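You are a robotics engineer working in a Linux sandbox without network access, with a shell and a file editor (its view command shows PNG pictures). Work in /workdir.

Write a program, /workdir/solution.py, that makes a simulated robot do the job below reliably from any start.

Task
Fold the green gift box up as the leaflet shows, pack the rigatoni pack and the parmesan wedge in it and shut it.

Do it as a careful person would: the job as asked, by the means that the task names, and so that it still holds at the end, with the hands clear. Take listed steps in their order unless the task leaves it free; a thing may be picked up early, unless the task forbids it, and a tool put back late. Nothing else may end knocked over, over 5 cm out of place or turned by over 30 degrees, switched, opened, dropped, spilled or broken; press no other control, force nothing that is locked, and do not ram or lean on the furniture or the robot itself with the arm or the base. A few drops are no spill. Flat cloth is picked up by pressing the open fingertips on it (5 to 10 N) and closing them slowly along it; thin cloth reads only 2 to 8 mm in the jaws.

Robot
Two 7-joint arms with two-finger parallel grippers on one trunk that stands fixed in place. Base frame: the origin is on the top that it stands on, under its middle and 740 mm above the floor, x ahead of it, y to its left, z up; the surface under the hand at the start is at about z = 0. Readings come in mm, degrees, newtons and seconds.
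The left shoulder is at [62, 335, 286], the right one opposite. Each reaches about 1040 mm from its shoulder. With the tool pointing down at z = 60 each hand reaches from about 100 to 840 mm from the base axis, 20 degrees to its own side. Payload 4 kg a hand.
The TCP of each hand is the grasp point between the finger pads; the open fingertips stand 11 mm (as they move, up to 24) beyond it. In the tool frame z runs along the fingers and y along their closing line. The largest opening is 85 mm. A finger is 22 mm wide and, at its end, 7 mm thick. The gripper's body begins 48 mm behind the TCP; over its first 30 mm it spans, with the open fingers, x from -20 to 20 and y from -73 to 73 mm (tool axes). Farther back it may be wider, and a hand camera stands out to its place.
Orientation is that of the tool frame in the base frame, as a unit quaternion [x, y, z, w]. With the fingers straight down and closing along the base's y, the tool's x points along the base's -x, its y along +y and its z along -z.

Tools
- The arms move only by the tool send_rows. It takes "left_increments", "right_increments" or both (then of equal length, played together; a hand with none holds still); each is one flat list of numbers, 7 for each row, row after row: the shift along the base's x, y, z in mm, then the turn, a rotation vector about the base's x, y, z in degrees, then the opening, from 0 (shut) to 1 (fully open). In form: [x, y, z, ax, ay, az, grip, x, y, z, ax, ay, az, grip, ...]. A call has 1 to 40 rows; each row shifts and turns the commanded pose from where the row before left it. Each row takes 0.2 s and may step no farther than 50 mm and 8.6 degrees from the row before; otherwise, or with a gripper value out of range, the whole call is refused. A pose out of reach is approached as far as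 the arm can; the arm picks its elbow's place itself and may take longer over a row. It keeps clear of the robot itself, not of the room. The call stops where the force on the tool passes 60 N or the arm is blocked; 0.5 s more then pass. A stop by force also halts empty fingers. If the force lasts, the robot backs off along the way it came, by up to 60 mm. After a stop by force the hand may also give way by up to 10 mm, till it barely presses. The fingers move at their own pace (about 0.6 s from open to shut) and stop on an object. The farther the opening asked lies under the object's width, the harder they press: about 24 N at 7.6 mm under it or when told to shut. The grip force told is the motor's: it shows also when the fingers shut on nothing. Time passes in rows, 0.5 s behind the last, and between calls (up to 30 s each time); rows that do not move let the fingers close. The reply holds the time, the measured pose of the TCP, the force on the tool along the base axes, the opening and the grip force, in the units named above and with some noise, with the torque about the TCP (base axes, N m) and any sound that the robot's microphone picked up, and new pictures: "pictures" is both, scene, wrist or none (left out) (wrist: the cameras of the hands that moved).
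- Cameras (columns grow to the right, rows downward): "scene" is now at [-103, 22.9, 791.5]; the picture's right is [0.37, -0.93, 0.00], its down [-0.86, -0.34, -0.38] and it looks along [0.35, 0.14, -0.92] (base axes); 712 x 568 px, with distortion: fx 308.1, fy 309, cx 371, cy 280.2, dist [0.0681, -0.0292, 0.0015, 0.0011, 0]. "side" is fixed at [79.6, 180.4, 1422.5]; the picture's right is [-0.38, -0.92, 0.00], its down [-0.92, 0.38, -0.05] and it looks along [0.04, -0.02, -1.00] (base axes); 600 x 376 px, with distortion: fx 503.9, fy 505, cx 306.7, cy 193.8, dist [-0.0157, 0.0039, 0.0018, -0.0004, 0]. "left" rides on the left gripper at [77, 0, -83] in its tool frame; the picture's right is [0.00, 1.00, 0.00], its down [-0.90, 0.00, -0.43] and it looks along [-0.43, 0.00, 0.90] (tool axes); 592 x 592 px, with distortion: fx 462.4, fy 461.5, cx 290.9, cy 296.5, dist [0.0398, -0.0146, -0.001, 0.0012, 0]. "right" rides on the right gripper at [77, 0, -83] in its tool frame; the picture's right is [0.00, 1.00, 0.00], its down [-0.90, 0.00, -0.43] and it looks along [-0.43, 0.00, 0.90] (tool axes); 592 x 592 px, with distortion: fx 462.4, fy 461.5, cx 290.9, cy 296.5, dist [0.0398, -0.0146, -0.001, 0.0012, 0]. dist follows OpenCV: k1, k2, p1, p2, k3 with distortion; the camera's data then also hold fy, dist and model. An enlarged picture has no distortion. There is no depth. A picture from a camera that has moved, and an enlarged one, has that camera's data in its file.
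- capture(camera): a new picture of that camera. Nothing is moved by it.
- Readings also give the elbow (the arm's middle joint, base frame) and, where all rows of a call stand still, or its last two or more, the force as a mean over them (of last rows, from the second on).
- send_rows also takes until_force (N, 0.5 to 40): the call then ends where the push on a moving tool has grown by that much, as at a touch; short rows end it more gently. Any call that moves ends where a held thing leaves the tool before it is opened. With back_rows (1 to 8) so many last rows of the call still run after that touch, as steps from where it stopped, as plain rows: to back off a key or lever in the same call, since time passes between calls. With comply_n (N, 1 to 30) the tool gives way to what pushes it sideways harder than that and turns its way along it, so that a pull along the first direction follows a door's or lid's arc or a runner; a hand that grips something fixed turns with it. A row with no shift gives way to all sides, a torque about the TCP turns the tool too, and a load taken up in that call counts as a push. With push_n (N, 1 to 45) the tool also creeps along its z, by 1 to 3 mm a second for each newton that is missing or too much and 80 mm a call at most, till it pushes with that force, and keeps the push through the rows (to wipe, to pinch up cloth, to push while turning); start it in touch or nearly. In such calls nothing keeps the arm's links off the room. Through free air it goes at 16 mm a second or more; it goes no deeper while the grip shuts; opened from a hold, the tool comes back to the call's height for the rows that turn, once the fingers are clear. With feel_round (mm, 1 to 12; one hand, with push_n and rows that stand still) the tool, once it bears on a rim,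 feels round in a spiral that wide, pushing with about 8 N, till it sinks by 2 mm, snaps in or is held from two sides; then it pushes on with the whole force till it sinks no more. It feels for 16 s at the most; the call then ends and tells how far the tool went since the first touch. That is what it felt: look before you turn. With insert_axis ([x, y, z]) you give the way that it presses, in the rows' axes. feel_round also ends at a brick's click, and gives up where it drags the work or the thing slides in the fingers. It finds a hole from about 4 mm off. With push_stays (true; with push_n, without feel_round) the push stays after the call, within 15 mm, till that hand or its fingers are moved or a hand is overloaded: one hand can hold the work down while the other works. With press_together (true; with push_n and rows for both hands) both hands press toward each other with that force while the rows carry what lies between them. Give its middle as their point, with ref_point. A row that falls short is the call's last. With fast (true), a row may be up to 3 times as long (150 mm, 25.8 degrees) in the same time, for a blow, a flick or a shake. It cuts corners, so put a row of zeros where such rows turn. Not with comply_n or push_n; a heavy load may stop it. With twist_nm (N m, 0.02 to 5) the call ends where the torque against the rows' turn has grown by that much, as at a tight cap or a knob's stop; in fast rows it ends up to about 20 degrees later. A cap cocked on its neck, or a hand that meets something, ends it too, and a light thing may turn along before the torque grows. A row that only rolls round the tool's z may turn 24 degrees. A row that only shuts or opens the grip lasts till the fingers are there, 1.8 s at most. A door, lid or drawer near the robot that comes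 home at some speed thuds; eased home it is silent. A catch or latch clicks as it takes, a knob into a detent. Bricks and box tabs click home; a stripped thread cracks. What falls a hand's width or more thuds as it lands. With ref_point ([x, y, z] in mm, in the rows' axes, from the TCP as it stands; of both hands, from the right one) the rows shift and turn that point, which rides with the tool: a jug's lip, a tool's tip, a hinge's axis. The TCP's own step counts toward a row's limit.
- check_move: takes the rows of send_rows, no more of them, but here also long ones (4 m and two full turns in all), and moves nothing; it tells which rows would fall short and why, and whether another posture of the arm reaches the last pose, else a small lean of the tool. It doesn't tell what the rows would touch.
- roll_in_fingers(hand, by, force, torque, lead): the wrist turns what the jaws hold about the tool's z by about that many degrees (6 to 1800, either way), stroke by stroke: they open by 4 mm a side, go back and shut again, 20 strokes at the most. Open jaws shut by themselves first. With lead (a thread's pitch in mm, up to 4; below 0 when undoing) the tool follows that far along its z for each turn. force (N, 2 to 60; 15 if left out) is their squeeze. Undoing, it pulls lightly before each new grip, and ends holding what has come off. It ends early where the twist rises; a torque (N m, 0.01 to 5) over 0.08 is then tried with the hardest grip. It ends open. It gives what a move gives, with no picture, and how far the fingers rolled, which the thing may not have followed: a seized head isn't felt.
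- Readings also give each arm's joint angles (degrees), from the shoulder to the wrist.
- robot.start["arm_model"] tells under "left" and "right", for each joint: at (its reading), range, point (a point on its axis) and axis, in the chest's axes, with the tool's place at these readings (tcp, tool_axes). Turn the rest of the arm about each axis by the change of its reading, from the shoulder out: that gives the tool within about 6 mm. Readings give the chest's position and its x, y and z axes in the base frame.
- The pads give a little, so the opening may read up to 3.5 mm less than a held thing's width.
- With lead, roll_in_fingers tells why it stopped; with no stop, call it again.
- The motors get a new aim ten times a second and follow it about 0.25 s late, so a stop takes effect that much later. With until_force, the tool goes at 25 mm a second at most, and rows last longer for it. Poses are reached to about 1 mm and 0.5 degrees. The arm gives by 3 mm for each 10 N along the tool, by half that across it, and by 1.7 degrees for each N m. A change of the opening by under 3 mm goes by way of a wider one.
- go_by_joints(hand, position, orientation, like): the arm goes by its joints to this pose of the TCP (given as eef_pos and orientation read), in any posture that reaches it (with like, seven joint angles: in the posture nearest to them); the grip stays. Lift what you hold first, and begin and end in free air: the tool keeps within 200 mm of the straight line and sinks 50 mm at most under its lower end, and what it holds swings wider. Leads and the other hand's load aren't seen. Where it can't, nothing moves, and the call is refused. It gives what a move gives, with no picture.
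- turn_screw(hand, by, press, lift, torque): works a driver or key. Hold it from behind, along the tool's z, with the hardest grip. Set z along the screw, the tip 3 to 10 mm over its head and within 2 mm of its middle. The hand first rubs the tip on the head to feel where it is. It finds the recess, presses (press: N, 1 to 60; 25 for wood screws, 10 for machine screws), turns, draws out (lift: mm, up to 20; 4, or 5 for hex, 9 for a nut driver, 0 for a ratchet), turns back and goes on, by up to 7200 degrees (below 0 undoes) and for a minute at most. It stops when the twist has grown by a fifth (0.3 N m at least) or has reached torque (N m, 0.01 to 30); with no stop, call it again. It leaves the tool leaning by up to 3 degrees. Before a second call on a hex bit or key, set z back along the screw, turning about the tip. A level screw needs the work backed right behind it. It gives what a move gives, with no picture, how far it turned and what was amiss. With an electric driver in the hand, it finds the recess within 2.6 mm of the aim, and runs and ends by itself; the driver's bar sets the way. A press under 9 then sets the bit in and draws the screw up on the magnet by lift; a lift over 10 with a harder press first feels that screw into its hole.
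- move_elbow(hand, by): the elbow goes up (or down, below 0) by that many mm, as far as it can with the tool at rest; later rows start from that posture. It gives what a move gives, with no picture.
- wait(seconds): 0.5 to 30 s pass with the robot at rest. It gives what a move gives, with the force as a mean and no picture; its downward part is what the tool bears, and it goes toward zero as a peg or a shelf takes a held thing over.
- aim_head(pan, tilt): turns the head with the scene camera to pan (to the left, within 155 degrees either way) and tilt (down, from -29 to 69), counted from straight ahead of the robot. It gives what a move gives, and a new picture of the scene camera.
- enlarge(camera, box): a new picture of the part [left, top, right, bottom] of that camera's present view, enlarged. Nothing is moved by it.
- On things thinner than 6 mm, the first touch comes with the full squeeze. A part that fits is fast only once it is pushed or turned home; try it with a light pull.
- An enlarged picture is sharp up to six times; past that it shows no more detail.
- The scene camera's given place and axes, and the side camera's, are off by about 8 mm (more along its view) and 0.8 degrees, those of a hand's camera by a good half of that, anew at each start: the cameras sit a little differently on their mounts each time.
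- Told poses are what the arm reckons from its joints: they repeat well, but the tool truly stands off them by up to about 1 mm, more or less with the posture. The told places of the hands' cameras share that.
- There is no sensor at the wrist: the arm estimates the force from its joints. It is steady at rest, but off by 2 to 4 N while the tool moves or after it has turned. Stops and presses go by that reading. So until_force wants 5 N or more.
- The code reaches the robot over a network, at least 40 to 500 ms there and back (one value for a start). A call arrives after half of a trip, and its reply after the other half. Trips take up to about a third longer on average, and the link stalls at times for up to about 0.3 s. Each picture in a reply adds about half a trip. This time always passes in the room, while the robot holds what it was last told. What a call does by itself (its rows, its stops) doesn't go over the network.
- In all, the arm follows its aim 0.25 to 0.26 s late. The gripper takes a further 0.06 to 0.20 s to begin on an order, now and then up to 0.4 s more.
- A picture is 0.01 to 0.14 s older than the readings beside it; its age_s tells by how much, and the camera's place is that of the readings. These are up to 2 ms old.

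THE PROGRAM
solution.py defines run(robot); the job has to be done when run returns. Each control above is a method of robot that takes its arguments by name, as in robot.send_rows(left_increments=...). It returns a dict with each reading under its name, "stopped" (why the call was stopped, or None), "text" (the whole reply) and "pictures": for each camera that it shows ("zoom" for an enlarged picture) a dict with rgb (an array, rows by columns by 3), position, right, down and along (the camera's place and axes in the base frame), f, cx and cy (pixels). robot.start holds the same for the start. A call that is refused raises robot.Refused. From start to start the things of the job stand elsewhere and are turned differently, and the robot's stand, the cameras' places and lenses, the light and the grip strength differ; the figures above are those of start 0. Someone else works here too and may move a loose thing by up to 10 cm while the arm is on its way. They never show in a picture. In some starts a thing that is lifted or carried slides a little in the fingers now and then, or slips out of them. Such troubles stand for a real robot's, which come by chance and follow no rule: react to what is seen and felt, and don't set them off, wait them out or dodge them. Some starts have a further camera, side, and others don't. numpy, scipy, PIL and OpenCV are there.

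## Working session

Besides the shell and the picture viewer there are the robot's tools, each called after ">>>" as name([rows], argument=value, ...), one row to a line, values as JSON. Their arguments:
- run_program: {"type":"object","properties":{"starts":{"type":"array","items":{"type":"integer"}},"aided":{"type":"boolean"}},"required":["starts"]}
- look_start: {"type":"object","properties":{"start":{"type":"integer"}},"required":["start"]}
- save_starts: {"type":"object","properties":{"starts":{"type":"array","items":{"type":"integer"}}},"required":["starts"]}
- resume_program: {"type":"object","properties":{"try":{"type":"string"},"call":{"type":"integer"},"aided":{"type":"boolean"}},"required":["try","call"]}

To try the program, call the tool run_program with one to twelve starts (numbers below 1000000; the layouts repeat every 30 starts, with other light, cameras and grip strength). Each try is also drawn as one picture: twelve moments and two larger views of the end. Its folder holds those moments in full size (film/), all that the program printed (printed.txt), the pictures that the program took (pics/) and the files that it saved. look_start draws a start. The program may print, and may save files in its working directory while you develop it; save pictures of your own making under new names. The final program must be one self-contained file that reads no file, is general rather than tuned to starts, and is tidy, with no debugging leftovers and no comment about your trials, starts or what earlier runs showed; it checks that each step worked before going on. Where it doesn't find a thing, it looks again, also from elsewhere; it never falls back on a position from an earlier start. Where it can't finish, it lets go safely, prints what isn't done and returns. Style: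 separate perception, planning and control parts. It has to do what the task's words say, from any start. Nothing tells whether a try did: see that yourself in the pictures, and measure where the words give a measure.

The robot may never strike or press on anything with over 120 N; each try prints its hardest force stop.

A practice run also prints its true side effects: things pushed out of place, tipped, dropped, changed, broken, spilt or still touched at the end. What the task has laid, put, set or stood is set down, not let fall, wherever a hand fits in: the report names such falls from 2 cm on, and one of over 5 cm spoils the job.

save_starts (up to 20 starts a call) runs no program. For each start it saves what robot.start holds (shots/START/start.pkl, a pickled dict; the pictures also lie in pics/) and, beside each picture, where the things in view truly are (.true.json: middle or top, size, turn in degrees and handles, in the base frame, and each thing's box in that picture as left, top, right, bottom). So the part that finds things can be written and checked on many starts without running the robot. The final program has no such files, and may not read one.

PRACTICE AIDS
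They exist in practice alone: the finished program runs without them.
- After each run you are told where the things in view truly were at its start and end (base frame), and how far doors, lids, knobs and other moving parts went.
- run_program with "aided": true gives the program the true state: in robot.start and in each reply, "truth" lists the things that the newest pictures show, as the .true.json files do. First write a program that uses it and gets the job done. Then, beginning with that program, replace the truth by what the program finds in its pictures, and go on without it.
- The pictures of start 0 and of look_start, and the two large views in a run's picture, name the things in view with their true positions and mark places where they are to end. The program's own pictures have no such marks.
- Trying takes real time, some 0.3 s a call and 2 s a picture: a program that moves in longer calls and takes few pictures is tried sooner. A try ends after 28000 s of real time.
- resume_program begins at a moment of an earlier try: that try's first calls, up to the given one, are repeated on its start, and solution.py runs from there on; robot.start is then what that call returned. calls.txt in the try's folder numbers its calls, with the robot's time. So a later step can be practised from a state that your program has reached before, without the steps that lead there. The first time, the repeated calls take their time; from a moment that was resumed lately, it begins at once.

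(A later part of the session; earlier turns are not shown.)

```bash
cd /workdir; cat src/job.py; cat dev/truth.py
```

```text
# ---------------------------------------------------------------------------------------------
# The job: stages, each of which looks, acts and checks
# ---------------------------------------------------------------------------------------------
# A stage's `states` are the folds that it may leave behind when it breaks off.
Stage = namedtuple("Stage", "name method arguments states", defaults=((), ({},)))
ATTEMPTS = 6
SHUT = 175.0


def states(creases, *rows):
    return [dict(zip(creases, row)) for row in rows]


class Job:
    def __init__(self, robot):
        self.hands, self.eyes = Hands(robot), Eyes(robot)
        self.troubles = Trouble, robot.Refused
        self.box = self.view = self.foot = None
        self.worker = LEFT

    def stages(self):
        """The stages in the leaflet's order."""
        yield Stage("find the blank", self.survey)
        for side, food in zip((LEFT, RIGHT), FOODS):
            yield Stage(f"take the {food.name} out of the blank's way", self.clear_way, (side, food))
        yield Stage("slide the blank to the middle", self.place_blank)
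        for side, food in zip((LEFT, RIGHT), FOODS):
            yield Stage(f"put the {food.name} aside", self.park, (side, food))
        yield Stage("fold the back wall", self.back_wall, (), states(
            ("back", "lid", "tuck"), (0, 0, 5), (0, 0, 57), (15, 8, 40), (35, 5, 15), (60, -5, 5), (84, -20, 5)))
        yield Stage("fold the front wall", self.front_wall, (), states(("front",), (5,), (40,), (85,)))
        for side in (-self.worker, self.worker):
            yield Stage(f"fold the {HAND[side]} ears", self.ears, (side,))
        yield Stage("stand the walls upright", self.walls_upright, (self.worker,))
        for side in (self.worker, -self.worker):
            yield Stage(f"roll the {HAND[side]} wall", self.side_wall, (side,), states(
                [f"{HAND[side]} {panel}" for panel in ("outer", "strip", "inner")],
                (0, 0, 0), (0, 6, 22), (25, 12, 25), (45, 15, 35), (50, 30, 65), (90, 80, 100)))
        for side, food in zip((LEFT, RIGHT), FOODS):
            yield Stage(f"pack the {food.name}", self.pack, (side, food))
        for side in (RIGHT, LEFT):
            yield Stage(f"fold the {HAND[side]} wing", self.wing, (side,), states(("lid",), (-16,)))
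        yield Stage("shut the lid", self.shut, (), states(("lid", "tuck"), (-15, 15), (-15, 50), (15, 50), (45, 50), (85, 90)))

    def attempt(self, stage):
        """Runs a stage, again after letting go and looking if it breaks off. Tells whether it was done."""
        for again in range(ATTEMPTS):
            try:
                if again:
                    self.recover(stage)
                stage.method(*stage.arguments)
                return True
            except self.troubles as trouble:
                print(f"{stage.name}: {trouble}")
                show(self.hands, f'TROUBLE {trouble}', q=True)  # dev
        return False

    def recover(self, stage):
        let_go(self.hands)
        stand_aside(self.hands)
        if self.box:
            self.box, self.view = self.eyes.box([self.box.folded(folds) for folds in stage.states], list(stage.states[0]))

    def leave(self):
        with suppress(*self.troubles):
            let_go(self.hands)

    def look(self, expected=None, creases=()):
        self.box, self.view = self.eyes.box([self.box.folded(expected or {})], creases)

    def step_back_and_look(self, expected=None, creases=()):
        stand_by(self.hands, {LEFT: None, RIGHT: None})
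        self.look(expected, creases)

    def look_while_held(self):
        """Makes sure that the holding hand found the box where it was seen before."""
        before = self.box
        self.look()
        if self.box.distance(before) > 10.0 or abs(self.box.yaw - before.yaw) > 5.0:
            raise Trouble("the box has moved")

    def raised(self, panel):
        """How far a panel is folded, by its cut edge in the last picture; 0 where that does not stand up."""
        box, share = scan_rims(self.view, self.box, {panel: np.arange(24.0, 131.0, 2.0)})
        log('  RIM', panel, box.folds[panel], round(share, 2))  # dev
        if share < 0.25:
            return 0.0
        self.box = box
        return box.folds[panel]

    def survey(self):
        stand_aside(self.hands)
        view = self.eyes.view("scene")
        self.box, self.view = self.eyes.box([search_box(view, Box(200.0, 0.0, 0.0), np.arange(-180.0, 180.0, 4.0))])
        self.foot = self.eyes.leaflet_foot(self.box)

    def find(self, side, food):
        """Looks for food on the table with the head, then with the hands' cameras from several places."""
        stand_aside(self.hands)
        cameras = HAND[side], "scene", HAND[-side]
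        spot = self.eyes.food(food, cameras)
        for x, y, facing in ((260.0, 300.0, -60.0), (360.0, 180.0, 0.0), (300.0, 220.0, -120.0)):
            if spot:
                break
            self.hands.move({side: hand_pose(x, side * y, 250.0, facing=side * facing, gap=FULL_GAP) for side in HAND})
            spot = self.eyes.food(food, cameras)
            stand_aside(self.hands)
        if not spot:
            raise Trouble(f"the {food.name} is not to be seen")
        return spot

    def fetch(self, side, food, spot, goals, most_lean):
        """Closes in on the food, looking again on the way, and carries it to one of the goals. Returns the last pose."""
        backs, facing = [130.0, 45.0], None
        for _ in range(7):
            path = plan_carry(side, food, spot, goals, most_lean, self.foot, facing)
            if path is None:
                break
            if abs(path[0][5] - self.hands.aim[side][5]) > 20.0:
                backs = [130.0, 45.0]
            if not backs:
                carry_food(self.hands, side, food, path)
                return path[-1]
            come_over(self.hands, side, withdrawn(with_gap(path[0], FULL_GAP), backs.pop(0)))
            seen, facing = self.eyes.food(food, [HAND[side]], near=spot), path[0][5]
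            if not seen:
                break
            if seen.distance(spot) > 25.0:
                backs = [130.0, 45.0]
            spot = seen
        raise Trouble(f"the {food.name} could not be closed in on")

    def packable(self, side, food, spot):
        goals = beside_box(side, Frame(self.station_x(85.0), 0.0, 0.0))
        return plan_carry(side, food, spot, goals, 20.0, self.foot) is not None

    def put_aside(self, side, food, lies_well, shift):
        """Moves the food aside, clear of a blank that slides by `shift`, till it lies well. Returns where it lies."""
        for _ in range(4):
            spot = self.find(side, food)
            if lies_well(spot):
                return spot
            goals = {goal: cost for goal, cost in parking_spots(side, self.foot).items()
                     if room_to_blank(food, goal, self.box, shift) > 25.0}
            set_down(self.hands, side, self.fetch(side, food, spot, goals, 40.0), FULL_GAP)
        raise Trouble(f"the {food.name} is still in the way")

    def clear_way(self, side, food):
        def lies_well(spot):
            return room_to_blank(food, spot, self.box, shift) > min(25.0, room_to_blank(food, spot, self.box, 0.0 * shift) - 3.0)

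        shift = blank_shift(self.box, self.foot)
        self.put_aside(side, food, lies_well, shift)

    def park(self, side, food):
        """Leaves the food clear of the folding, where it can be picked up for packing."""
        return self.put_aside(side, food, lambda spot: not in_the_way(food, spot) and self.packable(side, food, spot), np.zeros(2))

    def station_x(self, room):
        """Where the box stands for a step that needs so much room between its middle and the leaflet."""
        return min(300.0, self.foot - room)

    def place_blank(self):
        """Slides the blank to the middle, with room for a hand between its tuck flap and the leaflet."""
        for _ in range(9):
            stand_aside(self.hands)
            self.look()
            shift = blank_shift(self.box, self.foot)
            if -8.0 < shift[0] < 16.0 and abs(shift[1]) < 22.0:
                break
            shift *= min(1.0, 100.0 / np.linalg.norm(shift))
            drag_blank(self.hands, self.box, shift)
            self.box = self.box.moved_to(self.box.x + shift[0], self.box.y + shift[1], self.box.yaw)
        else:
            raise Trouble("the blank does not follow the fingers")
        views = []
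        for poses in calibration_poses(self.box):
            self.hands.move(poses)
            views += [self.eyes.view(name) for name in HAND.values()]
        stand_aside(self.hands)
        self.box = self.eyes.calibrate(self.box, views)
        self.foot = self.eyes.leaflet_foot(self.box)
        self.worker = LEFT if self.box.yaw > 0.0 else RIGHT

    def back_wall(self):
        hands, side = self.hands, self.worker
        if sum(self.box.folds[panel] for panel in ("back", "lid", "tuck")) < 40.0:
            self.box = self.box.folded({"back": 0.0, "lid": 0.0})
            hold_lid_down(hands, self.box, -side)
            self.look_while_held()
            stand_up_tuck(hands, self.box, side)
        else:
            stand_by(hands, {side: -90.0, -side: 90.0})
        take_by_tuck(hands, self.box, side)
        self.box = self.box.moved_to(min(self.foot, 430.0) - 255.0, side * 85.0, 0.0)
        hands.move({side: shifted(lid_pose(self.box, side, self.box.folds["back"], self.box.folds["lid"]), z=1.8)}, step=10, turn=2)
        self.look({"tuck": 90.0 - self.box.folds["back"] - self.box.folds["lid"]})
        fold_back(hands, self.box, side)
        self.box = self.box.moved_to(self.station_x(85.0), side * 55.0, 0.0)
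        carry_by_lid(hands, self.box, side)
        self.step_back_and_look({"back": 85.0, "lid": -19.0, "tuck": 6.0} | both("back ear", -13.0), ("back", "lid", "tuck"))
        if self.box.folds["back"] < 74.0:
            raise Trouble("the back wall does not stand")

    def front_wall(self):
        hands, side = self.hands, self.worker
        hold_floor_from_behind(hands, self.box, -side)
        fold_front(hands, self.box, side)
        hands.move({-side: withdrawn(hands.aim[-side], 100.0)})
        self.step_back_and_look({"front": 88.0} | both("front ear", -14.0), ("back", "lid"))
        if self.raised("front") < 74.0:
            raise Trouble("the front wall does not stand")

    def bring(self, x, y):
        """Slides the box by its front wall to this place, square to the robot."""
        for _ in range(3):
            if abs(self.box.x - x) < 8.0 and abs(self.box.y - y) < 12.0 and abs(self.box.yaw) < 3.5:
                return
            goal = self.box.moved_to(x, y, 0.0)
            shift_by_front(self.hands, self.box, goal, LEFT if y > self.box.y else RIGHT)
            self.box = goal
            self.step_back_and_look(creases=("lid",))
            self.raised("front")
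        raise Trouble("the box does not follow the fingers")

    def hold_for_ears(self, side, facing):
        self.bring(self.station_x(100.0), -side * 55.0)
        stand_by(self.hands, {side: facing, -side: -180.0})
        hold_down(self.hands, -side, self.box.pose(0.0, -side * HALF_WIDTH, 0.0, facing=side * 180.0, gap=FULL_GAP), 9.0)
        self.look_while_held()

    def ears(self, side):
        ears = {-1: f"{HAND[side]} front ear", 1: f"{HAND[side]} back ear"}
        todo = [wall for wall, ear in ears.items() if self.raised(ear) < 76.0]
        self.hold_for_ears(side, 90.0)
        if 1 in todo:
            bend_back_ear(self.hands, self.box, side)
        stand_by(self.hands, {side: -180.0})
        for wall in todo:
            fold_ear(self.hands, self.box, side, wall)
        self.hands.move({-side: at_height(self.hands.aim[-side], 100.0)})
        self.step_back_and_look({ear: 87.0 for ear in ears.values()}, ("back", "lid"))
        self.raised("front")
        if min(self.raised(ear) for ear in ears.values()) < 72.0:
            raise Trouble("an ear does not stay across the box")

    def walls_upright(self, side):
        self.hold_for_ears(side, -180.0)
        for wall in (-1, 1):
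            stand_wall_upright(self.hands, self.box, side, wall)
        self.hands.move({-side: at_height(self.hands.aim[-side], 100.0)})
        self.step_back_and_look({"back": 85.0, "front": 88.0}, ("back", "lid"))
        if min(self.raised("front"), self.box.folds["back"]) < 79.0:
            raise Trouble("the walls still lean out")

    def side_wall(self, side):
        hands, name = self.hands, HAND[side]
        self.bring(self.station_x(75.0), -side * 60.0)
        stand_by(hands, {side: -90.0, -side: 90.0})
        hold_down(hands, -side, self.box.pose(-2.0, -side * 42.0, 0.0, lean_v=-side * 10.0, facing=-side * 90.0, gap=10.0), 9.0)
        self.look_while_held()
        roll_side(hands, self.box, side)
        draw_back_upright(hands, self.box, -side)
        clicks = press_tabs(hands, self.box, side)
        hands.move({-side: [tuck_end_hook(self.box, -side, 10.0, -14.0), tuck_end_hook(self.box, -side, 10.0, 35.0)]}, step=15)
        if not clicks:
            raise Trouble("the tabs did not click home")
        self.step_back_and_look({f"{name} outer": 90.0, f"{name} strip": 80.0, f"{name} inner": 100.0, "back": 89.0}, ("lid",))

    def pack(self, side, food):
        if food_in_box(self.view, food, self.box):
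            return
        self.bring(self.station_x(85.0), 0.0)
        spot = self.find(side, food)
        if not self.packable(side, food, spot):
            spot = self.park(side, food)
        self.fetch(side, food, spot, beside_box(side, self.box), 20.0)
        self.look()
        lower_into_box(self.hands, side, food, self.box)
        self.step_back_and_look(creases=("lid",))
        if not food_in_box(self.view, food, self.box):
            raise Trouble(f"the {food.name} is not to be seen in the box")

    def wing(self, side):
        hands, wing = self.hands, f"{HAND[side]} wing"
        self.bring(self.station_x(85.0), 0.0)
        stand_by(hands, {-side: 90.0, side: -180.0})
        pinch_tuck(hands, self.box, -side, 90.0)
        self.look({"lid": -8.0})
        self.box = lid_held_at(self.box, hands.measured(-side))
        fold_wing(hands, self.box, side)
        let_go_of_tuck(hands, -side)
        self.step_back_and_look({wing: 95.0, "lid": -15.0}, ("lid",))
        if self.raised(wing) < 84.0:
            raise Trouble("the wing does not stay across the lid")

    def hold_for_lid(self, side, facing):
        stand_by(self.hands, {side: facing, -side: 90.0})
        hold_wall_top(self.hands, self.box, -side)
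        self.look_while_held()

    def look_at_lid(self):
        """Finds how the lid and its tuck flap stand, from the side, and then the box from above."""
        if self.hands.aim[LEFT][2] < 100.0:
            self.hands.move({LEFT: withdrawn(self.hands.aim[LEFT], 100.0)})
        stand_by(self.hands, {LEFT: 90.0, RIGHT: None})
        self.hands.move({LEFT: profile_pose(self.box, LEFT), RIGHT: shifted(self.hands.aim[RIGHT], y=-100.0)})
        self.box = self.eyes.lid(self.box, HAND[LEFT])
        self.step_back_and_look()

    def ready_lid(self):
        """Leaves the lid leaning back, with its tuck flap bent forward."""
        hands = self.hands
        if lid_angle(self.box) > 95.0:
            self.hold_for_lid(RIGHT, -170.0)
            push_lid_back(hands, self.box, RIGHT)
            self.look_at_lid()
        self.bring(self.station_x(85.0), 0.0)
        self.hold_for_lid(RIGHT, -90.0)
        pinch_tuck(hands, self.box, RIGHT, -90.0)
        crease_tuck(hands, self.box, RIGHT)
        self.look_at_lid()
        if self.box.folds["tuck"] < 35.0:
            raise Trouble("the tuck flap does not stay bent")

    def shut(self):
        hands = self.hands
        self.look_at_lid()
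        if lid_angle(self.box) >= SHUT or tucked_in(self.box):
            self.hold_for_lid(RIGHT, -90.0)
            hands.move({RIGHT: withdrawn(hook_pose(self.box, RIGHT, self.box.folds["lid"], 14.0, 44.0, 30.0), 40.0)})
        else:
            self.ready_lid()
            self.hold_for_lid(RIGHT, -90.0)
            steer_tuck_in(hands, self.box, RIGHT)
        press_lid(hands, self.box, RIGHT)
        self.look_at_lid()
        if lid_angle(self.box) < SHUT:
            raise Trouble("the lid is not shut")


def run(robot):
    job = Job(robot)
    for stage in job.stages():
        if not job.attempt(stage):
            print(f"Not done: {stage.name}, and what comes after it.")
            break
    else:
        print("The box is folded, packed and shut.")
    job.leave()


# ---- dev only
np.set_printoptions(precision=1, suppress=True, linewidth=200)
TN = {"front wall": "front", "back wall": "back", "lid": "lid", "tuck flap": "tuck"}
for _n in ("left", "right"):
    TN.update({f"{_n} front ear": f"{_n} front ear", f"{_n} back ear": f"{_n} back ear", f"{_n} lid wing": f"{_n} wing",
               f"{_n} outer wall": f"{_n} outer", f"{_n} wall top": f"{_n} strip", f"{_n} inner wall": f"{_n} inner"})
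SHORT = {"front": "F", "back": "B", "lid": "L", "tuck": "T"}
for _n in ("left", "right"):
    SHORT.update({f"{_n} front ear": _n[0] + "Ef", f"{_n} back ear": _n[0] + "Eb", f"{_n} wing": _n[0] + "W",
                  f"{_n} outer": _n[0] + "O", f"{_n} strip": _n[0] + "S", f"{_n} inner": _n[0] + "I"})
PIV = {"front": (-HALF_DEPTH, 0), "back": (HALF_DEPTH, 0), "lid": (LID_HINGE, 0), "tuck": (TUCK_HINGE, 0)}
for _s, _n in HAND.items():
    PIV.update({f"{_n} outer": (0, _s * HALF_WIDTH), f"{_n} strip": (0, _s * (HALF_WIDTH + WALL)), f"{_n} inner": (0, _s * INNER_HINGE)})
KNOWN = {}
SHOWN = {}


def log(*a):
    with open('log.txt', 'a') as f: print(*a, file=f)


def true_things(reply):
    return {t["name"]: t for t in reply.get("truth", [])}


def true_box(reply):
    T = true_things(reply)
    folds = {TN[k[15:]]: t["now"] for k, t in T.items() if k[15:] in TN}
    KNOWN.update(folds)
    b = T["green gift box"]
    box = Box(b["centre"][0], b["centre"][1], wrapped(b["yaw"] + 90), dict(KNOWN))
    P = [((0, 0), b["centre"][:2])]
    for k, t in T.items():
        n = TN.get(k[15:])
        if n in PIV and (CREASES[n][0] == 'floor' or (CREASES[n][0] in folds and CREASES[CREASES[n][0]][0] == 'floor')): P.append((box.spot(n, *PIV[n])[:2], t["pivot"][:2]))
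    a, w = np.array([p[0] for p in P], float), np.array([p[1] for p in P], float)
    if len(P) >= 3 and np.ptp(a, axis=0).max() > 100:
        a0, w0 = a - a.mean(0), w - w.mean(0)
        yaw = np.degrees(np.arctan2((a0[:, 0] * w0[:, 1] - a0[:, 1] * w0[:, 0]).sum(), (a0 * w0).sum()))
        c = w.mean(0) - np.array([[cosd(yaw), -sind(yaw)], [sind(yaw), cosd(yaw)]]) @ a.mean(0)
        box = box.moved_to(*c, yaw)
    box.tilt = b["tilt"]
    return box


def show(h, tag="", sides=(LEFT, RIGHT), q=False):
    o = f"{tag} t={h.reply['time']:.0f}"
    for s in sides:
        o += f" |{HAND[s][0]} e={(h.measured(s) - h.aim[s])[:3]} F={h.force(s).round().astype(int)} w={h.read(s, 'grip_width')}"
        if q: o += f" q={h.read(s, 'joint angles').round().astype(int)} ey={h.read(s, 'elbow')[1]:.0f}"
    if "green gift box" in true_things(h.reply):
        b = true_box(h.reply)
        o += f" | {b.x:.1f},{b.y:.1f},{b.yaw:.1f},t{b.tilt} " + " ".join(f"{SHORT[k]}{v:.0f}" for k, v in b.folds.items() if abs(v - SHOWN.get(k, 0)) >= 1.5)
        SHOWN.update({k: v for k, v in b.folds.items() if abs(v - SHOWN.get(k, 0)) >= 1.5})
    log(o)



import pickle, traceback
LOOKS = []


class Spy:
    """Passes calls on, counts them and keeps the last reply."""
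    def __init__(s, robot): s.robot, s.start, s.Refused, s.n, s.last = robot, robot.start, robot.Refused, 0, robot.start; s.wide = {}
    def __getattr__(s, name):
        def call(**k):
            s.n += 1; s.last = getattr(s.robot, name)(**k)
            ex = [l[:150] for l in s.last["text"].split("\n") if l and not l.startswith(("time", "left_", "right_", "chest", "head pan", "left joints allow", "right joints allow", "stops so far"))] if name in ('send_rows', 'go_by_joints') else []
            if ex: log('   !', s.n, name, *ex)
            for h in ('left', 'right'):
                if h + '_elbow' in s.last:
                    e = s.last[h + '_elbow']; w = np.array(s.last[h + '_eef_pos']) - Rotation.from_quat(s.last[h + '_orientation']).as_matrix()[:, 2] * 310
                    y = max(abs(e[1]), abs(w[1]))
                    if y > 385 and abs(y - s.wide.get(h, 0)) > 8: log('   WIDE', s.n, h, 'elbow %.0f wrist %.0f' % (e[1], w[1]))
                    s.wide[h] = y
            return s.last
        return call


def save_look(kind, pictures, **k):
    for c, p in pictures: p['jpg'] = cv2.imencode('.png', p['rgb'])[1]
    pickle.dump(dict(kind=kind, pictures=[(c, {a: b for a, b in p.items() if a != 'rgb'}) for c, p in pictures], **k), open(f'look{len(LOOKS):02d}.pkl', 'wb')); LOOKS.append(kind)


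RealEyes, RealJob = Eyes, Job


class DevEyes(Eyes):
    cheat = False
    def close_up(s, *boxes):
        view = RealEyes.close_up(s, *boxes); s.shot = s.robot.last; return view
    def box(s, guesses, creases=()):
        try: b, view = RealEyes.box(s, guesses, creases)
        except Trouble: b = view = None
        r = s.shot; guess = guesses[0]
        if 'truth' in r and 'green gift box' in true_things(r):
            t = true_box(r)
            if b: log('  LOOK', len(LOOKS), 'call', s.robot.n, 'true %.1f %.1f %.1f' % (t.x, t.y, t.yaw), 'err %.1f %.1f %.1f share %.2f' % (b.x - t.x, b.y - t.y, b.yaw - t.yaw, fit_box([view], b, s.reaches[-1:])[1]), *(f'{SHORT[c]} {b.folds[c]:.0f}/{t.folds[c]:.0f}' for c in creases))
        else:
            t = b or guess
            if b: log('  LOOK', len(LOOKS), 'call', s.robot.n, 'seen %.1f %.1f %.1f' % (t.x, t.y, t.yaw), *(f'{SHORT[c]} {b.folds[c]:.0f}' for c in creases))
        save_look('box', [('scene', dict(r['pictures']['zoom']))], guess=(guess.x, guess.y, guess.yaw, guess.folds), true=(t.x, t.y, t.yaw, t.folds), errors=dict(s.errors), creases=creases, truth=r.get('truth'))
        if b is None: raise Trouble('the box is not to be seen')
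        return (Box(t.x, t.y, t.yaw, t.folds) if s.cheat else b), view
    def lid(s, box, camera):
        try: b = RealEyes.lid(s, box, camera)
        except Trouble: b = None
        r = s.robot.last; t = true_box(r) if 'truth' in r and 'green gift box' in true_things(r) else (b or box)
        log('  LID', len(LOOKS), 'call', s.robot.n, *(f'{SHORT[c]} {b.folds[c]:.0f}/{t.folds[c]:.0f}' for c in ('back', 'lid', 'tuck') if b))
        save_look('lid', [(camera, dict(r['pictures'][camera]))], guess=(box.x, box.y, box.yaw, box.folds), true=(t.x, t.y, t.yaw, t.folds), errors=dict(s.errors), creases=(), truth=r.get('truth'))
        if b is None: raise Trouble('the lid is not to be seen')
        return b
    def calibrate(s, box, views):
        b = RealEyes.calibrate(s, box, views)
        if 'truth' not in s.robot.last: return b
        t = true_box(s.robot.last); log('  CALIB err %.1f %.1f %.1f' % (b.x - t.x, b.y - t.y, b.yaw - t.yaw), *s.errors.values())
        return t if s.cheat else b
    def leaflet_foot(s, box):
        f = RealEyes.leaflet_foot(s, box); t = true_things(s.robot.last).get('leaflet')
        if t: log('  FOOT %.0f true %.0f y %.0f yaw %.0f' % (f, t['centre'][0] - 96.5, t['centre'][1], wrapped(t['yaw'] + 90)))
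        return f
    def food(s, food, cameras, near=None):
        f = RealEyes.food(s, food, cameras, near); t = true_things(s.robot.last).get(food.name)
        log('  FOOD', food.name, cameras, f and np.array([f.x, f.y, f.yaw]), t and f and (Frame(*t['centre'][:2], t['yaw']).local([f.x, f.y]), round(wrapped(2 * (f.yaw - t['yaw'])) / 2)))
        return f


def dev_run(robot, cheat=False, first=0, last=99, setup=None, attempts=2):
    global Eyes, ATTEMPTS
    robot = Spy(robot); DevEyes.cheat = cheat; Eyes = DevEyes; ATTEMPTS = attempts
    job = Job(robot)
    if setup: setup(job)
    for i, stage in enumerate(job.stages()):
        if not first <= i <= last: continue
        log('==', i, stage.name, 'call', robot.n)
        pickle.dump(dict(box=job.box and (job.box.x, job.box.y, job.box.yaw, job.box.folds), foot=job.foot, worker=job.worker, errors=dict(job.eyes.errors), call=robot.n), open(f'state{i:02d}.pkl', 'wb'))
        try: done = job.attempt(stage)
        except Exception as e: log(traceback.format_exc()); print(repr(e)[:200]); done = False
        if not done: print('FAILED', i, stage.name, 'call', robot.n); log('FAILED'); break
    else:
        if last > 20: job.hands.wait(30); job.look(); show(job.hands, 'later')
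        print('done', robot.n); log('DONE')
    job.leave()


def resumed(robot, run, stage):
    """A job with the knowledge that `run` had at the start of `stage`."""
    global Eyes
    Eyes = DevEyes; robot = Spy(robot); job = Job(robot); d = STATES[run, stage]
    job.box = d['box'] and Box(*d['box']); job.foot, job.worker = d['foot'], d['worker']
    job.eyes.errors.update({k: np.array(v) for k, v in d['errors'].items()})
    if stage > 3: job.eyes.reaches = (12.0, 6.0, 3.0, 2.5)
    return job
```

```bash
cd /workdir; cat dev/sum.sh dev/st.sh; dev/st.sh 056_start8 6; grep -h LID runs/056_start{20,9,0,24}/log.txt
```

```text
#!/bin/bash
# usage: dev/sum.sh 055  -> troubles, lid looks and ends of each start
for d in /workdir/runs/$1*; do echo "# $(basename $d)"; awk '/^== /{st=$2} /TROUBLE|FAILED|Error|ASTRAY|LID|DONE|WIDE/{print st": "$0}' $d/log.txt | sed -E 's/ \(the readings.*measured one//; s/; the commanded pose is now the measured one//; s/ \|l e=.*//; s/ +/ /g' | cut -c1-170; done
#!/bin/bash
# usage: dev/st.sh 055_start8 6 [first last]  -> log of one stage, compact
awk -v s=$2 '/^== /{on=($2==s)} on' /workdir/runs/$1/log.txt | sed -E "s/ t=[0-9]+//; s/ \(the readings.*measured one//; s/; the commanded pose is now the measured one//; s/ +/ /g; s/\[ /[/g; s/ \]/]/g; s/,t0//" | sed -n "${3:-1},${4:-200}p" | cut -c1-${W:-190}
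== 6 fold the back wall call 96
hold |l e=[-0. -0.5 14.2] F=[0 5 38] w=0.0 q=[24 41 -33 137 -41 -3 -74] ey=225 | 44.3,42.9,-23.0 
 LOOK 5 call 102 true 44.3 42.9 -23.0 err -0.7 -0.2 -0.0 share 0.83
tuck table 0.6 felt 57.2 held True |r e=[5.1 -1.8 0.9] F=[9 -8 0] w=85.2 | 44.3,42.9,-23.0 T31
let go |r e=[-0.2 0.4 -0.3] F=[2 -3 1] w=85.2 | 44.3,42.9,-23.0 T15
again |r e=[1.5 0.6 0.6] F=[5 -2 0] w=15.1 | 44.3,42.9,-23.0 T92
tuck up |r e=[-0.2 0.1 -0.2] F=[1 -3 -2] w=15.1 | 44.3,42.9,-23.0 T54
pinched |l e=[-0. -0.7 14.2] F=[0 5 37] w=0.0 |r e=[0. -0.8 0.4] F=[-1 -2 4] w=2.9 | 44.3,42.9,-23.0 T90
 LOOK 6 call 117 true 114.0 -83.2 -0.2 err -0.8 -1.2 -0.2 share 0.79
up |r e=[0.2 -0.9 1.4] F=[2 -2 6] w=3.1 | 109.9,-83.1,-1.2 B66 L20 T4
open |r e=[0.1 -1. -0.4] F=[1 -1 1] w=56.4 | 109.8,-83.2,-1.2 B70 L14 T8
down |r e=[0.8 -0.3 0.8] F=[2 -2 4] w=56.9 | 109.9,-83.2,-1.2 L16 T15
deep |r e=[-0. -1.1 -0.8] F=[-3 -1 0] w=4.0 | 110.0,-83.2,-1.2 T8
(100, 6, -10) |r e=[1.3 -0.8 -0.] F=[2 -1 0] w=4.0 | 107.8,-83.0,-1.6 B98 L7 T-4 lO-2
(60, 0, 36) |r e=[-0.4 -1.3 -1.] F=[1 -2 -1] w=3.6 | 107.9,-82.6,-1.5 B57 L-0 lO-4 lS2 lI3
(73, -25, 46) |r e=[0.6 -1.2 -0.] F=[2 -3 -2] w=5.2 | 107.9,-82.8,-1.5,t1 L-2 T-10 lO-2
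(90, -32, 34) |r e=[1.5 -1.6 0.9] F=[4 -4 1] w=5.2 | 107.9,-82.9,-1.5 B68 lO0 lS-1 lI1
(136, -42, -4) |r e=[-1.1 0.6 5.6] F=[-2 -3 16] w=7.9 | 107.3,-82.8,-1.7 B92 L25 T-23
(158, -52, -13) |r e=[-0.6 1.5 4.1] F=[-3 2 11] w=11.2 | 107.5,-82.8,-1.7 L48 T-38
held |r e=[-0.5 1.3 3.6] F=[-2 2 9] w=11.2 | 108.0,-82.8,-1.6 
carried |r e=[-0.5 -1.3 -0.6] F=[-1 -2 1] w=2.9 | 247.1,-53.6,-0.2,t4 B52 L23 T-1 lO-2
 LOOK 7 call 139 true 246.1 -53.9 -0.8 err 0.4 -1.3 -0.1 share 0.85 B 57/50 L 14/24 T 0/-1
TROUBLE the back wall does not stand |l e=[-0.1 -0.1 -0.] F=[1 0 -2] w=0.0 q=[51 -4 22 124 2 60 -120] ey=353 |r e=[-1. -1.5 -0.6] F=[0 -1 1] w=60.4 q=[22 -3 -5 124 0 58 62] ey=-342 | 246.1,-
 LOOK 8 call 146 true 246.0 -53.9 -0.8 err 0.5 -1.3 -0.1 share 0.87 B 56/50 L 17/24 T -0/-1
pinched |l e=[-0.4 0.2 0.1] F=[1 0 -1] w=85.2 |r e=[0.6 -0.1 0.1] F=[0 0 1] w=2.9 | 251.6,-54.5,-0.7 L26 T13
 LOOK 9 call 156 true 221.7 -83.6 -0.4 err 0.3 -1.5 -0.1 share 0.48
up |r e=[0.7 -0.3 -0.7] F=[0 1 0] w=3.1 | 221.8,-83.5,-0.4 B60 L31 T-2
open |r e=[0.5 0.2 -0.7] F=[0 -1 0] w=55.9 | 221.7,-83.5,-0.4 L29 T0 lO-0 lS-1
down |r e=[1.9 0.6 1.8] F=[0 1 5] w=56.4 | 221.7,-83.5,-0.4 B51 L43
deep |r e=[0.6 0.3 -0.2] F=[-2 1 0] w=3.1 | 221.7,-83.5,-0.4 B60 L31 T-2
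(100, 6, -10) |r e=[0.8 -0.4 -1.2] F=[2 -1 0] w=4.3 | 219.0,-83.0,-1.2 B86 L27 T-13 lW-6
(60, 0, 36) |r e=[0.4 0.1 -0.7] F=[2 -2 1] w=4.3 | 218.9,-83.1,-1.2,t1 B49 L16 T-11 lW1
 ! 166 send_rows the right forearm leant on something, up to 35 N stopped in row 2 (right hand): the arm was blocked (forearm on something outside)
TROUBLE stopped in row 2 (right hand): the arm was blocked (forearm on something outside) |l e=[0. 0. 0.] F=[0 0 1] w=0.0 q=[36 35 -12 128 8 22 -113] ey=194 |r e=[0. 0. 0.] F=[0 -2 0] w=4.3 
 ! 168 send_rows the right forearm leant on something, up to 57 N hardest press of base, trunk or arm so far: 57 N stopped in row 4 (right hand): the arm was blocked (forearm on something ou
TROUBLE stopped in row 4 (right hand): the arm was blocked (forearm on something outside) |l e=[0. 0. 0.] F=[1 1 -2] w=13.9 q=[30 9 -16 111 -1 65 -105] ey=302 |r e=[0. 0. 0.] F=[0 -2 -1] w=1
FAILED
 ! 169 send_rows the right forearm leant on something, up to 51 N hardest press of base, trunk or arm so far: 57 N stopped in row 4 (right hand): the arm was blocked (forearm on something ou
  LID 36 call 434 B 88/91 L -10/-14 T 6/6
  LID 40 call 463 B 85/87 L -16/-18 T 51/52
  LID 43 call 496 B 89/91 L 91/91 T 72/88
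  LID 30 call 378 B 89/91 L -11/-14 T 8/7
  LID 34 call 405 B 83/84 L -13/-14 T 53/53
  LID 37 call 438 B 89/91 L 91/91 T 75/88
  LID 31 call 380 B 88/91 L -8/-13 T 4/7
  LID 35 call 409 B 82/84 L -12/-15 T 49/50
  LID 38 call 442 B 89/91 L 91/91 T 74/88
  LID 31 call 378 B 89/91 L -12/-15 T 9/8
  LID 34 call 399 B 85/86 L -17/-18 T 54/53
  LID 37 call 434 B 89/91 L 91/91 T 75/88
```

```bash
cd /workdir; dev/st.sh 056_start9 6; cat /tmp/k.py; cat /tmp/k5.py
```

```text
== 6 fold the back wall call 91
hold |r e=[-0.5 0.5 14.2] F=[-4 -4 41] w=0.0 q=[13 43 -38 139 -51 -7 -64] ey=-272 | 72.2,-48.1,15.6 
 LOOK 5 call 97 true 72.2 -48.1 15.6 err -1.2 0.9 -0.1 share 0.85
tuck table 0.8 felt 57.7 held True |l e=[5.4 1.5 0.5] F=[12 1 1] w=84.8 | 72.0,-48.1,15.7 T31
let go |l e=[0. -0.6 -0.4] F=[1 -2 1] w=84.8 | 72.0,-48.1,15.7 T14
again |l e=[1.9 -1.9 0.5] F=[6 -4 1] w=14.8 | 72.0,-48.0,15.8 T92
tuck up |l e=[0.4 -0.1 0.5] F=[1 -1 0] w=14.5 | 72.0,-48.0,15.8 T55
pinched |l e=[0.8 0.1 0.1] F=[2 -3 1] w=2.7 |r e=[-0.5 0.8 14.2] F=[-4 -3 41] w=0.0 | 72.0,-48.0,15.8 T90
 LOOK 6 call 112 true 150.8 84.1 0.4 err -0.1 1.5 -0.3 share 0.84
up |l e=[0.9 0.3 2.7] F=[3 -2 7] w=3.2 | 148.0,84.1,0.8 B71 L13 T6
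open |l e=[-0.1 0.8 -0.2] F=[2 -2 1] w=55.9 | 148.0,84.1,0.7 B74 L7 T11
down |l e=[1.6 0.2 2.3] F=[3 0 6] w=56.4 | 147.7,84.0,0.9 T18
deep |l e=[-0.8 0.5 -0.7] F=[-1 -1 0] w=4.1 | 148.9,84.3,0.7 B71 L14 T7
(100, 6, -10) |l e=[1.6 0.5 -0.1] F=[5 -2 -1] w=3.2 | 146.0,83.8,1.4 B101 L1 T-1 rW-2 rO-3
(60, 0, 36) |l e=[0.6 0.6 -0.7] F=[0 -3 -1] w=3.2 | 146.9,83.6,1.2 B60 L-5 rW0 rO-4 rS2 rI3
(73, -25, 46) |l e=[2.9 -0. -0.4] F=[4 -3 0] w=4.1 | 147.0,83.7,1.2,t1 B63 L-14 T-5 rO-3
(90, -32, 34) |l e=[2.6 0.3 -0.4] F=[3 -2 -1] w=4.4 | 146.0,83.8,1.4 B76 rO0 rS-1 rI1
(136, -42, -4) |l e=[0.9 -0.8 4.] F=[1 -3 8] w=3.2 | 146.0,83.7,1.4 B126 L-31 T-1
(158, -52, -13) |l e=[-1.7 -1.9 10.4] F=[-4 0 27] w=4.4 | 146.0,83.7,1.5 B142 T-7 lEb-7 rEb-7
held |l e=[-0.4 -1.7 5.7] F=[-2 -2 15] w=3.6 | 146.2,84.1,1.3 B148 L-42 T-4 lEb-29 rEb-29
carried |l e=[0.7 -0. -0.7] F=[0 -2 0] w=2.7 | 304.8,55.7,-0.1,t1 B93 L-16 T1 lEb-14 rEb-14
 LOOK 7 call 132 true 304.1 54.9 0.1 err 0.7 0.8 0.0 share 0.93 B 85/85 L -20/-20 T 5/7
import sys; sys.path.insert(0,'/workdir/dev')
from lib import *
from kin import fk, ik
def rows(h,q,A,B,n=12):
    for t in np.linspace(0,1,n)[1:]:
        P=A+(B-A)*t; q,e,a,PP=ik(h,q,tcp_of(P),tool_axes(P),20)
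    return q,PP
side=1;h='left'
for x in (270,300):
    box=Box(x,-side*55,0,{'back':84})
    S=station(side,-180); qS=ik(h,posture(side,S),tcp_of(S),tool_axes(S),60,0.3)[0]
    start=ear_pose(box,1,side,-40); out=shifted(start,y=30)
    q,PP=rows(h,qS,S,at_height(out,90)); print('old',q.round(),PP[3].round()); q,PP=rows(h,q,at_height(out,90),out); print('old',q.round(),PP[3].round())
    for u,v,z,lu,lv in ((40,200,40,0,15),(40,200,40,-10,15),(40,200,40,0,25),(40,200,60,-10,20),(60,190,40,-15,10),(60,170,40,-20,0),(60,170,50,-20,10)):
        P=box.pose(u,side*v,z,lu,side*lv,side*-160)
        q0,PP=rows(h,qS,S,P)
        q1,e1,a1,P1=ik(h,[25,36,0,136,80,-20,66],tcp_of(P),tool_axes(P),60,0.3)
        dev=np.array([fk(h,q0+(q1-q0)*t)[0]-tcp_of(P) for t in np.linspace(0,1,11)])
        q2,P2=rows(h,q1,P,out)
        print(x,(u,v,z,lu,lv),q0.round(),round(PP[3][1]),q1.round(),round(e1),dev.min(0).round(),dev.max(0).round(),'->',q2.round(),round(P2[3][1]))
exec(open('/tmp/k.py').read().split('side=1')[0])
side=1;h='left'
def trace(q0,q1,box): return ' '.join('(%.0f %.0f %.0f)'%(*box.local(p[:2]),p[2]) for p in [(lambda f:f[0]+f[1][:,2]*20)(fk(h,q0+(q1-q0)*t)) for t in np.linspace(0,1,7)])
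for x,y,f in ((295,-60,0),(295,-115,0),(300,-115,10)):
    box=Box(x,y,0); print(x,y)
    S=station(side,-90); q=ik(h,posture(side,S),tcp_of(S),tool_axes(S),60,0.3)[0]; A=S
    sweep = (228, 12, 0, 0), (200, 34, 0, 0), (166, 65, 8, 20), (136, 82, 18, 40), (92, 87, 30, 50), (56, 77, 32, 46)
    path=[flap_pose(box,'inner',side,74,90),flap_pose(box,'inner',side,74,5),flap_pose(box,'inner',side,30,62),straddle_pose(box,side,240,70,0,0,False),straddle_pose(box,side,240,12,0,0,False)]+[straddle_pose(box,side,*p,False) for p in sweep]+[straddle_pose(box, side, HALF_WIDTH + CARD / 2, *point, True) for point in ((45, 25, 49), (35, 15, 43), (27, 6, 30))]+[roll_pose(box,side,0,24,8,10),roll_pose(box,side,20,22,-35,10),roll_pose(box,side,20,100,-20,30)]
    for i,B in enumerate(path):
        if 7<i<13: B=B+hand_pose(0,0,0,facing=f)
        q,PP=rows(h,q,A,B,8); A=B
        if i>6: print('  ',B[:6].round(),q.round(),round(PP[3][1]))
    for T in (station(side,-178),station(side,-90)):
        qS=ik(h,posture(side,T),tcp_of(T),tool_axes(T),60,0.3)[0]
        B=roll_pose(box,side,0,130,-30,30)
        qq,PP=rows(h,np.array([50,49,-40,132,93,62,12.]),roll_pose(box,side,20,22,-35,10),B,8)
        print('  exit',qq.round(),round(PP[3][1]),trace(qq,qS,box),[round(fk(h,qq+(qS-qq)*t)[2][3][1]) for t in np.linspace(0,1,5)])
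```

```bash
cd /workdir; for s in 5 18 26 28 20 27 0 24; do echo "# $s"; dev/st.sh 056_start$s 6 | grep -E "^(up|deep|\(|held| LOOK [0-9]+ call [0-9]+ true .* B )" | sed -E 's/ \|[lr] e=/ /' | cut -c1-120; done
```

```text
# 5
up [1.8 0.5 1.7] F=[3 2 5] w=3.2 | 142.2,85.9,0.8 B67 L19 T4
deep [0.5 0.2 -0.7] F=[-6 1 0] w=3.6 | 144.2,86.1,0.3 B68 L19 T4
(100, 6, -10) [3.2 0.3 0.3] F=[4 2 0] w=3.2 | 140.0,85.4,1.5 B99 L3 T-2 rO-2
(60, 0, 36) [1.8 0.3 -1.] F=[1 3 -1] w=3.2 | 140.2,85.0,1.3,t1 B58 L-2 rO-5 rS2 rI3
(73, -25, 46) [3.6 0.7 -0.9] F=[4 3 -1] w=3.6 | 140.0,84.9,1.3,t1 B62 L-14 T-4
(90, -32, 34) [3.4 0.6 -1.1] F=[4 3 -1] w=4.1 | 138.9,85.1,1.6,t1 B76 rO0 rS-0 rI1
(136, -42, -4) [1. -1.9 4.4] F=[-2 -2 10] w=3.2 | 138.7,85.2,1.7 B126 L-31 T-0
(158, -52, -13) [-0.2 -2.7 11.3] F=[-7 0 30] w=4.1 | 138.8,85.0,1.7 B142 L-34 T-5 lEb-8 rEb-8
held [0.5 -2.6 5.] F=[-5 -3 13] w=3.2 | 139.0,85.2,1.6 B150 L-46 T-2 lEb-37 rEb-37
 LOOK 6 call 108 true 304.7 56.5 -0.4 err 0.3 -0.6 0.2 share 0.91 B 84/86 L -17/-21 T -1/5
# 18
up [-0.6 -0.1 1.5] F=[4 -2 4] w=3.2 | 155.9,84.1,1.2 B65 L22 T3
deep [-1.4 -0.5 -0.4] F=[-2 -3 -1] w=3.2 | 158.0,84.3,0.7 L20 T3 rO-2
(100, 6, -10) [1.1 -0.7 0.5] F=[3 -2 -1] w=3.5 | 154.0,83.5,1.9 B100 L3 T-3 rI2
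(60, 0, 36) [-0.8 -0.4 -1.4] F=[0 1 -3] w=3.5 | 154.2,83.1,1.7,t1 B60 L-4 rS2
(73, -25, 46) [1.2 -0.3 -0.4] F=[4 -1 -1] w=3.8 | 154.2,83.3,1.7,t1 B64 L-15 T-4
(90, -32, 34) [1.7 -0.2 -0.8] F=[4 -1 -1] w=3.8 | 154.1,83.4,1.8,t1 B77 rO0 rS-1
(136, -42, -4) [-0.6 -2.2 3.3] F=[0 -3 9] w=3.2 | 153.9,83.5,1.9 B126 L-31 T-1
(158, -52, -13) [-2.8 -3.6 10.2] F=[-5 -3 27] w=4.5 | 153.8,83.5,1.9 B141 T-7 lEb-7 rEb-7
held [-1.2 -3.3 5.] F=[-1 -6 11] w=3.5 | 154.1,83.5,1.8 B149 L-43 T-4 lEb-33 rEb-33
 LOOK 6 call 104 true 303.0 56.9 0.0 err -0.9 0.8 0.0 share 0.93 B 85/86 L -17/-18 T -2/3
# 26
up [0.5 0.2 2.6] F=[5 2 4] w=3.2 | 146.2,85.0,1.0 B70 L14 T6
deep [-0.8 0.2 -1.1] F=[1 0 -1] w=3.6 | 148.6,85.6,0.2 B71 L14 T6
(100, 6, -10) [1.1 0.5 -0.2] F=[6 -2 -2] w=3.2 | 144.8,85.0,1.2 B102 L0 T-2 rO-3 rI2
(60, 0, 36) [-0.3 0.5 -0.8] F=[3 0 -1] w=3.2 | 145.0,84.9,1.1 B60 L-5 rO-5 rS2 rI3
(73, -25, 46) [2. 0.2 -1.] F=[4 1 -2] w=4.1 | 144.1,84.7,1.5,t1 L-13 T-5 rO-3
(90, -32, 34) [2.3 0.3 -0.5] F=[5 0 -2] w=4.3 | 144.0,84.8,1.4,t1 B74 rO-0 rS-0 rI1
(136, -42, -4) [-0.1 -1.1 3.4] F=[2 -3 8] w=3.2 | 143.9,84.8,1.5 B126 L-31 T-1
(158, -52, -13) [-2.7 -2.5 9.4] F=[-4 3 27] w=4.3 | 143.9,84.9,1.5 B142 L-33 T-6 lEb-9 rEb-9
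held [-0.7 -2.2 5.] F=[2 0 14] w=3.6 | 143.9,84.9,1.5 B149 L-43 T-3 lEb-30 rEb-30
 LOOK 6 call 120 true 302.9 56.8 0.2 err 1.4 -0.7 0.0 share 0.95 B 86/86 L -19/-19 T 4/7
# 28
up [1. 0.1 2.6] F=[0 -1 5] w=3.1 | 172.0,83.0,0.9 B70 L14 T6
deep [-0.5 -0.6 -0.7] F=[-5 0 0] w=3.6 | 174.2,83.4,0.3 B71 L15 T4
(100, 6, -10) [1.9 -0.5 0.4] F=[2 0 -1] w=3.1 | 169.7,82.5,1.6 B101 L1 T-2 rW-14 rO-3 rI2
(60, 0, 36) [0.2 0.2 -0.8] F=[-2 1 0] w=3.1 | 170.1,82.5,1.4 B60 L-5 rW-0 rO-5 rS2 rI3
(73, -25, 46) [2.2 -0.2 -0.3] F=[0 0 1] w=4.0 | 170.0,82.5,1.4,t1 B63 L-14 T-4 rO-3
(90, -32, 34) [2.3 -0.1 -0.3] F=[1 0 -1] w=4.0 | 169.1,82.4,1.7,t1 B76 rO-1 rS0 rI1
(136, -42, -4) [1. -1.6 3.6] F=[-2 -2 9] w=3.1 | 168.9,82.5,1.9 B125 L-29 T-1
(158, -52, -13) [-0.9 -2.6 10.7] F=[-4 -1 24] w=4.0 | 169.0,82.5,1.8 B141 L-32 T-6 lEb-7 rEb-7
held [0.1 -2.6 5.9] F=[-3 -2 12] w=3.6 | 169.1,82.5,1.8 B148 L-42 T-3 lEb-28 rEb-28
 LOOK 6 call 117 true 303.9 55.4 -0.1 err -0.1 1.3 0.2 share 0.96 B 85/85 L -20/-19 T 6/8
# 20
up [1.5 0.1 1.3] F=[2 1 6] w=3.1 | 116.1,83.1,1.2 B65 L22 T4
deep [-0.3 -0.4 -0.7] F=[-2 1 -1] w=3.6 | 116.6,83.5,0.9 L20 T4
(100, 6, -10) [2. -0.2 0.] F=[4 -2 -1] w=3.6 | 114.7,83.2,1.7 B99 L4 T-3 rO-2
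(60, 0, 36) [0.6 -0.2 -0.4] F=[0 2 -2] w=3.6 | 114.1,82.7,1.8,t1 B59 L-2 rO-4 rS2 rI2
(73, -25, 46) [2.3 -0.6 -0.9] F=[6 0 -3] w=4.0 | 114.3,83.1,1.7,t1 B62 L-13 T-5 rO-1
(90, -32, 34) [2.9 0.1 0.1] F=[6 1 0] w=4.0 | 114.2,83.2,1.8 B76 rS-1 rI1
(136, -42, -4) [-0.6 -1.3 3.5] F=[-2 -2 11] w=3.1 | 114.0,83.1,2.0 B128 L-34 T-1
(158, -52, -13) [-3.2 -3.2 10.5] F=[-7 1 31] w=4.4 | 114.1,83.2,1.8 B142 L-31 T-8 lEb-8 rEb-8
held [-0.7 -3.1 4.5] F=[-3 -1 13] w=3.6 | 114.9,83.2,1.5 B151 L-45 T-3 lEb-39 rEb-39
 LOOK 8 call 149 true 295.0 55.9 0.0 err -0.6 0.9 0.0 share 0.90 B 84/87 L -15/-20 T -3/4
# 27
up [-0.6 0.2 2.5] F=[3 1 2] w=3.0 | 164.1,85.9,0.7 B72 L12 T6
deep [-0.8 -0.7 -0.4] F=[-2 1 -3] w=4.2 | 164.8,85.9,0.3 B72 L12 T9
(100, 6, -10) [1. -0.8 0.5] F=[6 1 -3] w=3.0 | 163.0,85.5,0.7 B101 L1 T-2 rO-3 rI2
(60, 0, 36) [-0.8 0.3 0.] F=[1 0 -3] w=3.0 | 162.9,85.0,0.8 B60 L-5 rO-6 rS2 rI3
(73, -25, 46) [1.5 0.2 0.3] F=[4 1 -2] w=4.6 | 162.9,85.3,0.7,t1 L-10 T-7 rO-3
(90, -32, 34) [1. 0.1 0.3] F=[5 -1 -2] w=4.9 | 162.0,85.7,1.1 B73 rO0 rS-1 rI1
(136, -42, -4) [-0.1 -1.8 4.2] F=[0 -1 8] w=3.0 | 161.8,85.5,1.3 B125 L-30 T-1
(158, -52, -13) [-2.9 -2.7 10.7] F=[-5 4 24] w=4.6 | 161.9,85.5,1.3 B141 T-6 lEb-7 rEb-7
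held [-1. -2.7 6.1] F=[-1 0 12] w=3.4 | 162.1,85.7,1.1 B148 L-42 T-4 lEb-28 rEb-28
 LOOK 6 call 112 true 302.9 55.9 -0.0 err 1.9 -0.7 0.0 share 0.93 B 85/84 L -19/-18 T 5/8
# 0
up [1.1 -0.3 2.4] F=[1 -1 5] w=3.2 | 144.2,-84.6,-0.8 B70 L14 T6
deep [-0.5 0.2 -0.7] F=[0 -2 0] w=5.6 | 144.5,-84.6,-0.8 L12 T2
(100, 6, -10) [0.7 0.2 0.4] F=[3 1 -2] w=4.0 | 142.9,-84.3,-1.2 B101 L2 T-5 lO-4 lS2 lI2
(60, 0, 36) [-0.2 -0.3 -0.3] F=[1 -3 -3] w=3.6 | 142.8,-84.1,-1.1 B60 L-4 T-2
(73, -25, 46) [1.1 -0.1 -0.3] F=[2 0 -2] w=4.8 | 142.9,-84.0,-1.0,t1 L-8 T-8 lO-2
(90, -32, 34) [0.9 -1. -0.1] F=[2 -1 -1] w=5.2 | 142.0,-84.2,-1.5 B74 lO0 lS-1
(136, -42, -4) [0.3 1.5 3.8] F=[0 0 9] w=4.0 | 142.0,-84.3,-1.5 B124 L-27 T-3
(158, -52, -13) [-3.1 2.9 9.4] F=[-6 -2 21] w=5.2 | 142.0,-84.2,-1.5 B140 T-10 lEb-6 lI1 rEb-6
held [-2.1 2.7 5.4] F=[-3 1 13] w=4.4 | 142.8,-84.4,-1.3 B146 L-37 T-7 lEb-24 rEb-24
 LOOK 6 call 113 true 300.7 -56.0 0.1 err -0.3 0.0 -0.0 share 0.95 B 86/84 L -19/-16 T 5/5
# 24
up [0. 0.8 1.9] F=[2 2 5] w=3.2 | 110.0,83.0,1.0 B68 L18 T4
deep [-0.7 0.8 0.6] F=[-3 2 1] w=3.2 | 111.9,83.3,0.5 B69 L18 T4 rO-2
(100, 6, -10) [2.1 1. 0.7] F=[2 3 0] w=3.6 | 107.6,82.5,1.6 B100 L3 T-2 rW-3 rI2
(60, 0, 36) [0.4 0.4 0.5] F=[0 4 0] w=3.2 | 107.8,82.1,1.5,t1 B59 L-3 rW1 rO-5 rS2 rI3
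(73, -25, 46) [3. 0.7 0.6] F=[4 5 0] w=4.1 | 107.7,82.1,1.6,t1 B62 L-13 T-4
(90, -32, 34) [2.6 0.8 0.7] F=[5 5 0] w=4.1 | 107.1,82.4,1.8 B75 T-6 rO-0 rS-0 rI1
(136, -42, -4) [0.1 -0.6 4.6] F=[-1 2 10] w=3.2 | 107.2,82.5,1.7 B125 L-29 T-2
(158, -52, -13) [-2.7 -1.9 10.8] F=[-6 4 26] w=4.3 | 107.0,82.5,1.8 B141 L-31 T-8 lEb-7 rEb-7
held [-0.7 -1.4 6.2] F=[-2 2 15] w=3.6 | 107.8,82.5,1.5 B148 L-42 T-4 lEb-28 rEb-28
 LOOK 7 call 122 true 287.1 55.9 0.1 err -0.6 1.2 -0.0 share 0.94 B 86/85 L -20/-18 T 3/5
```

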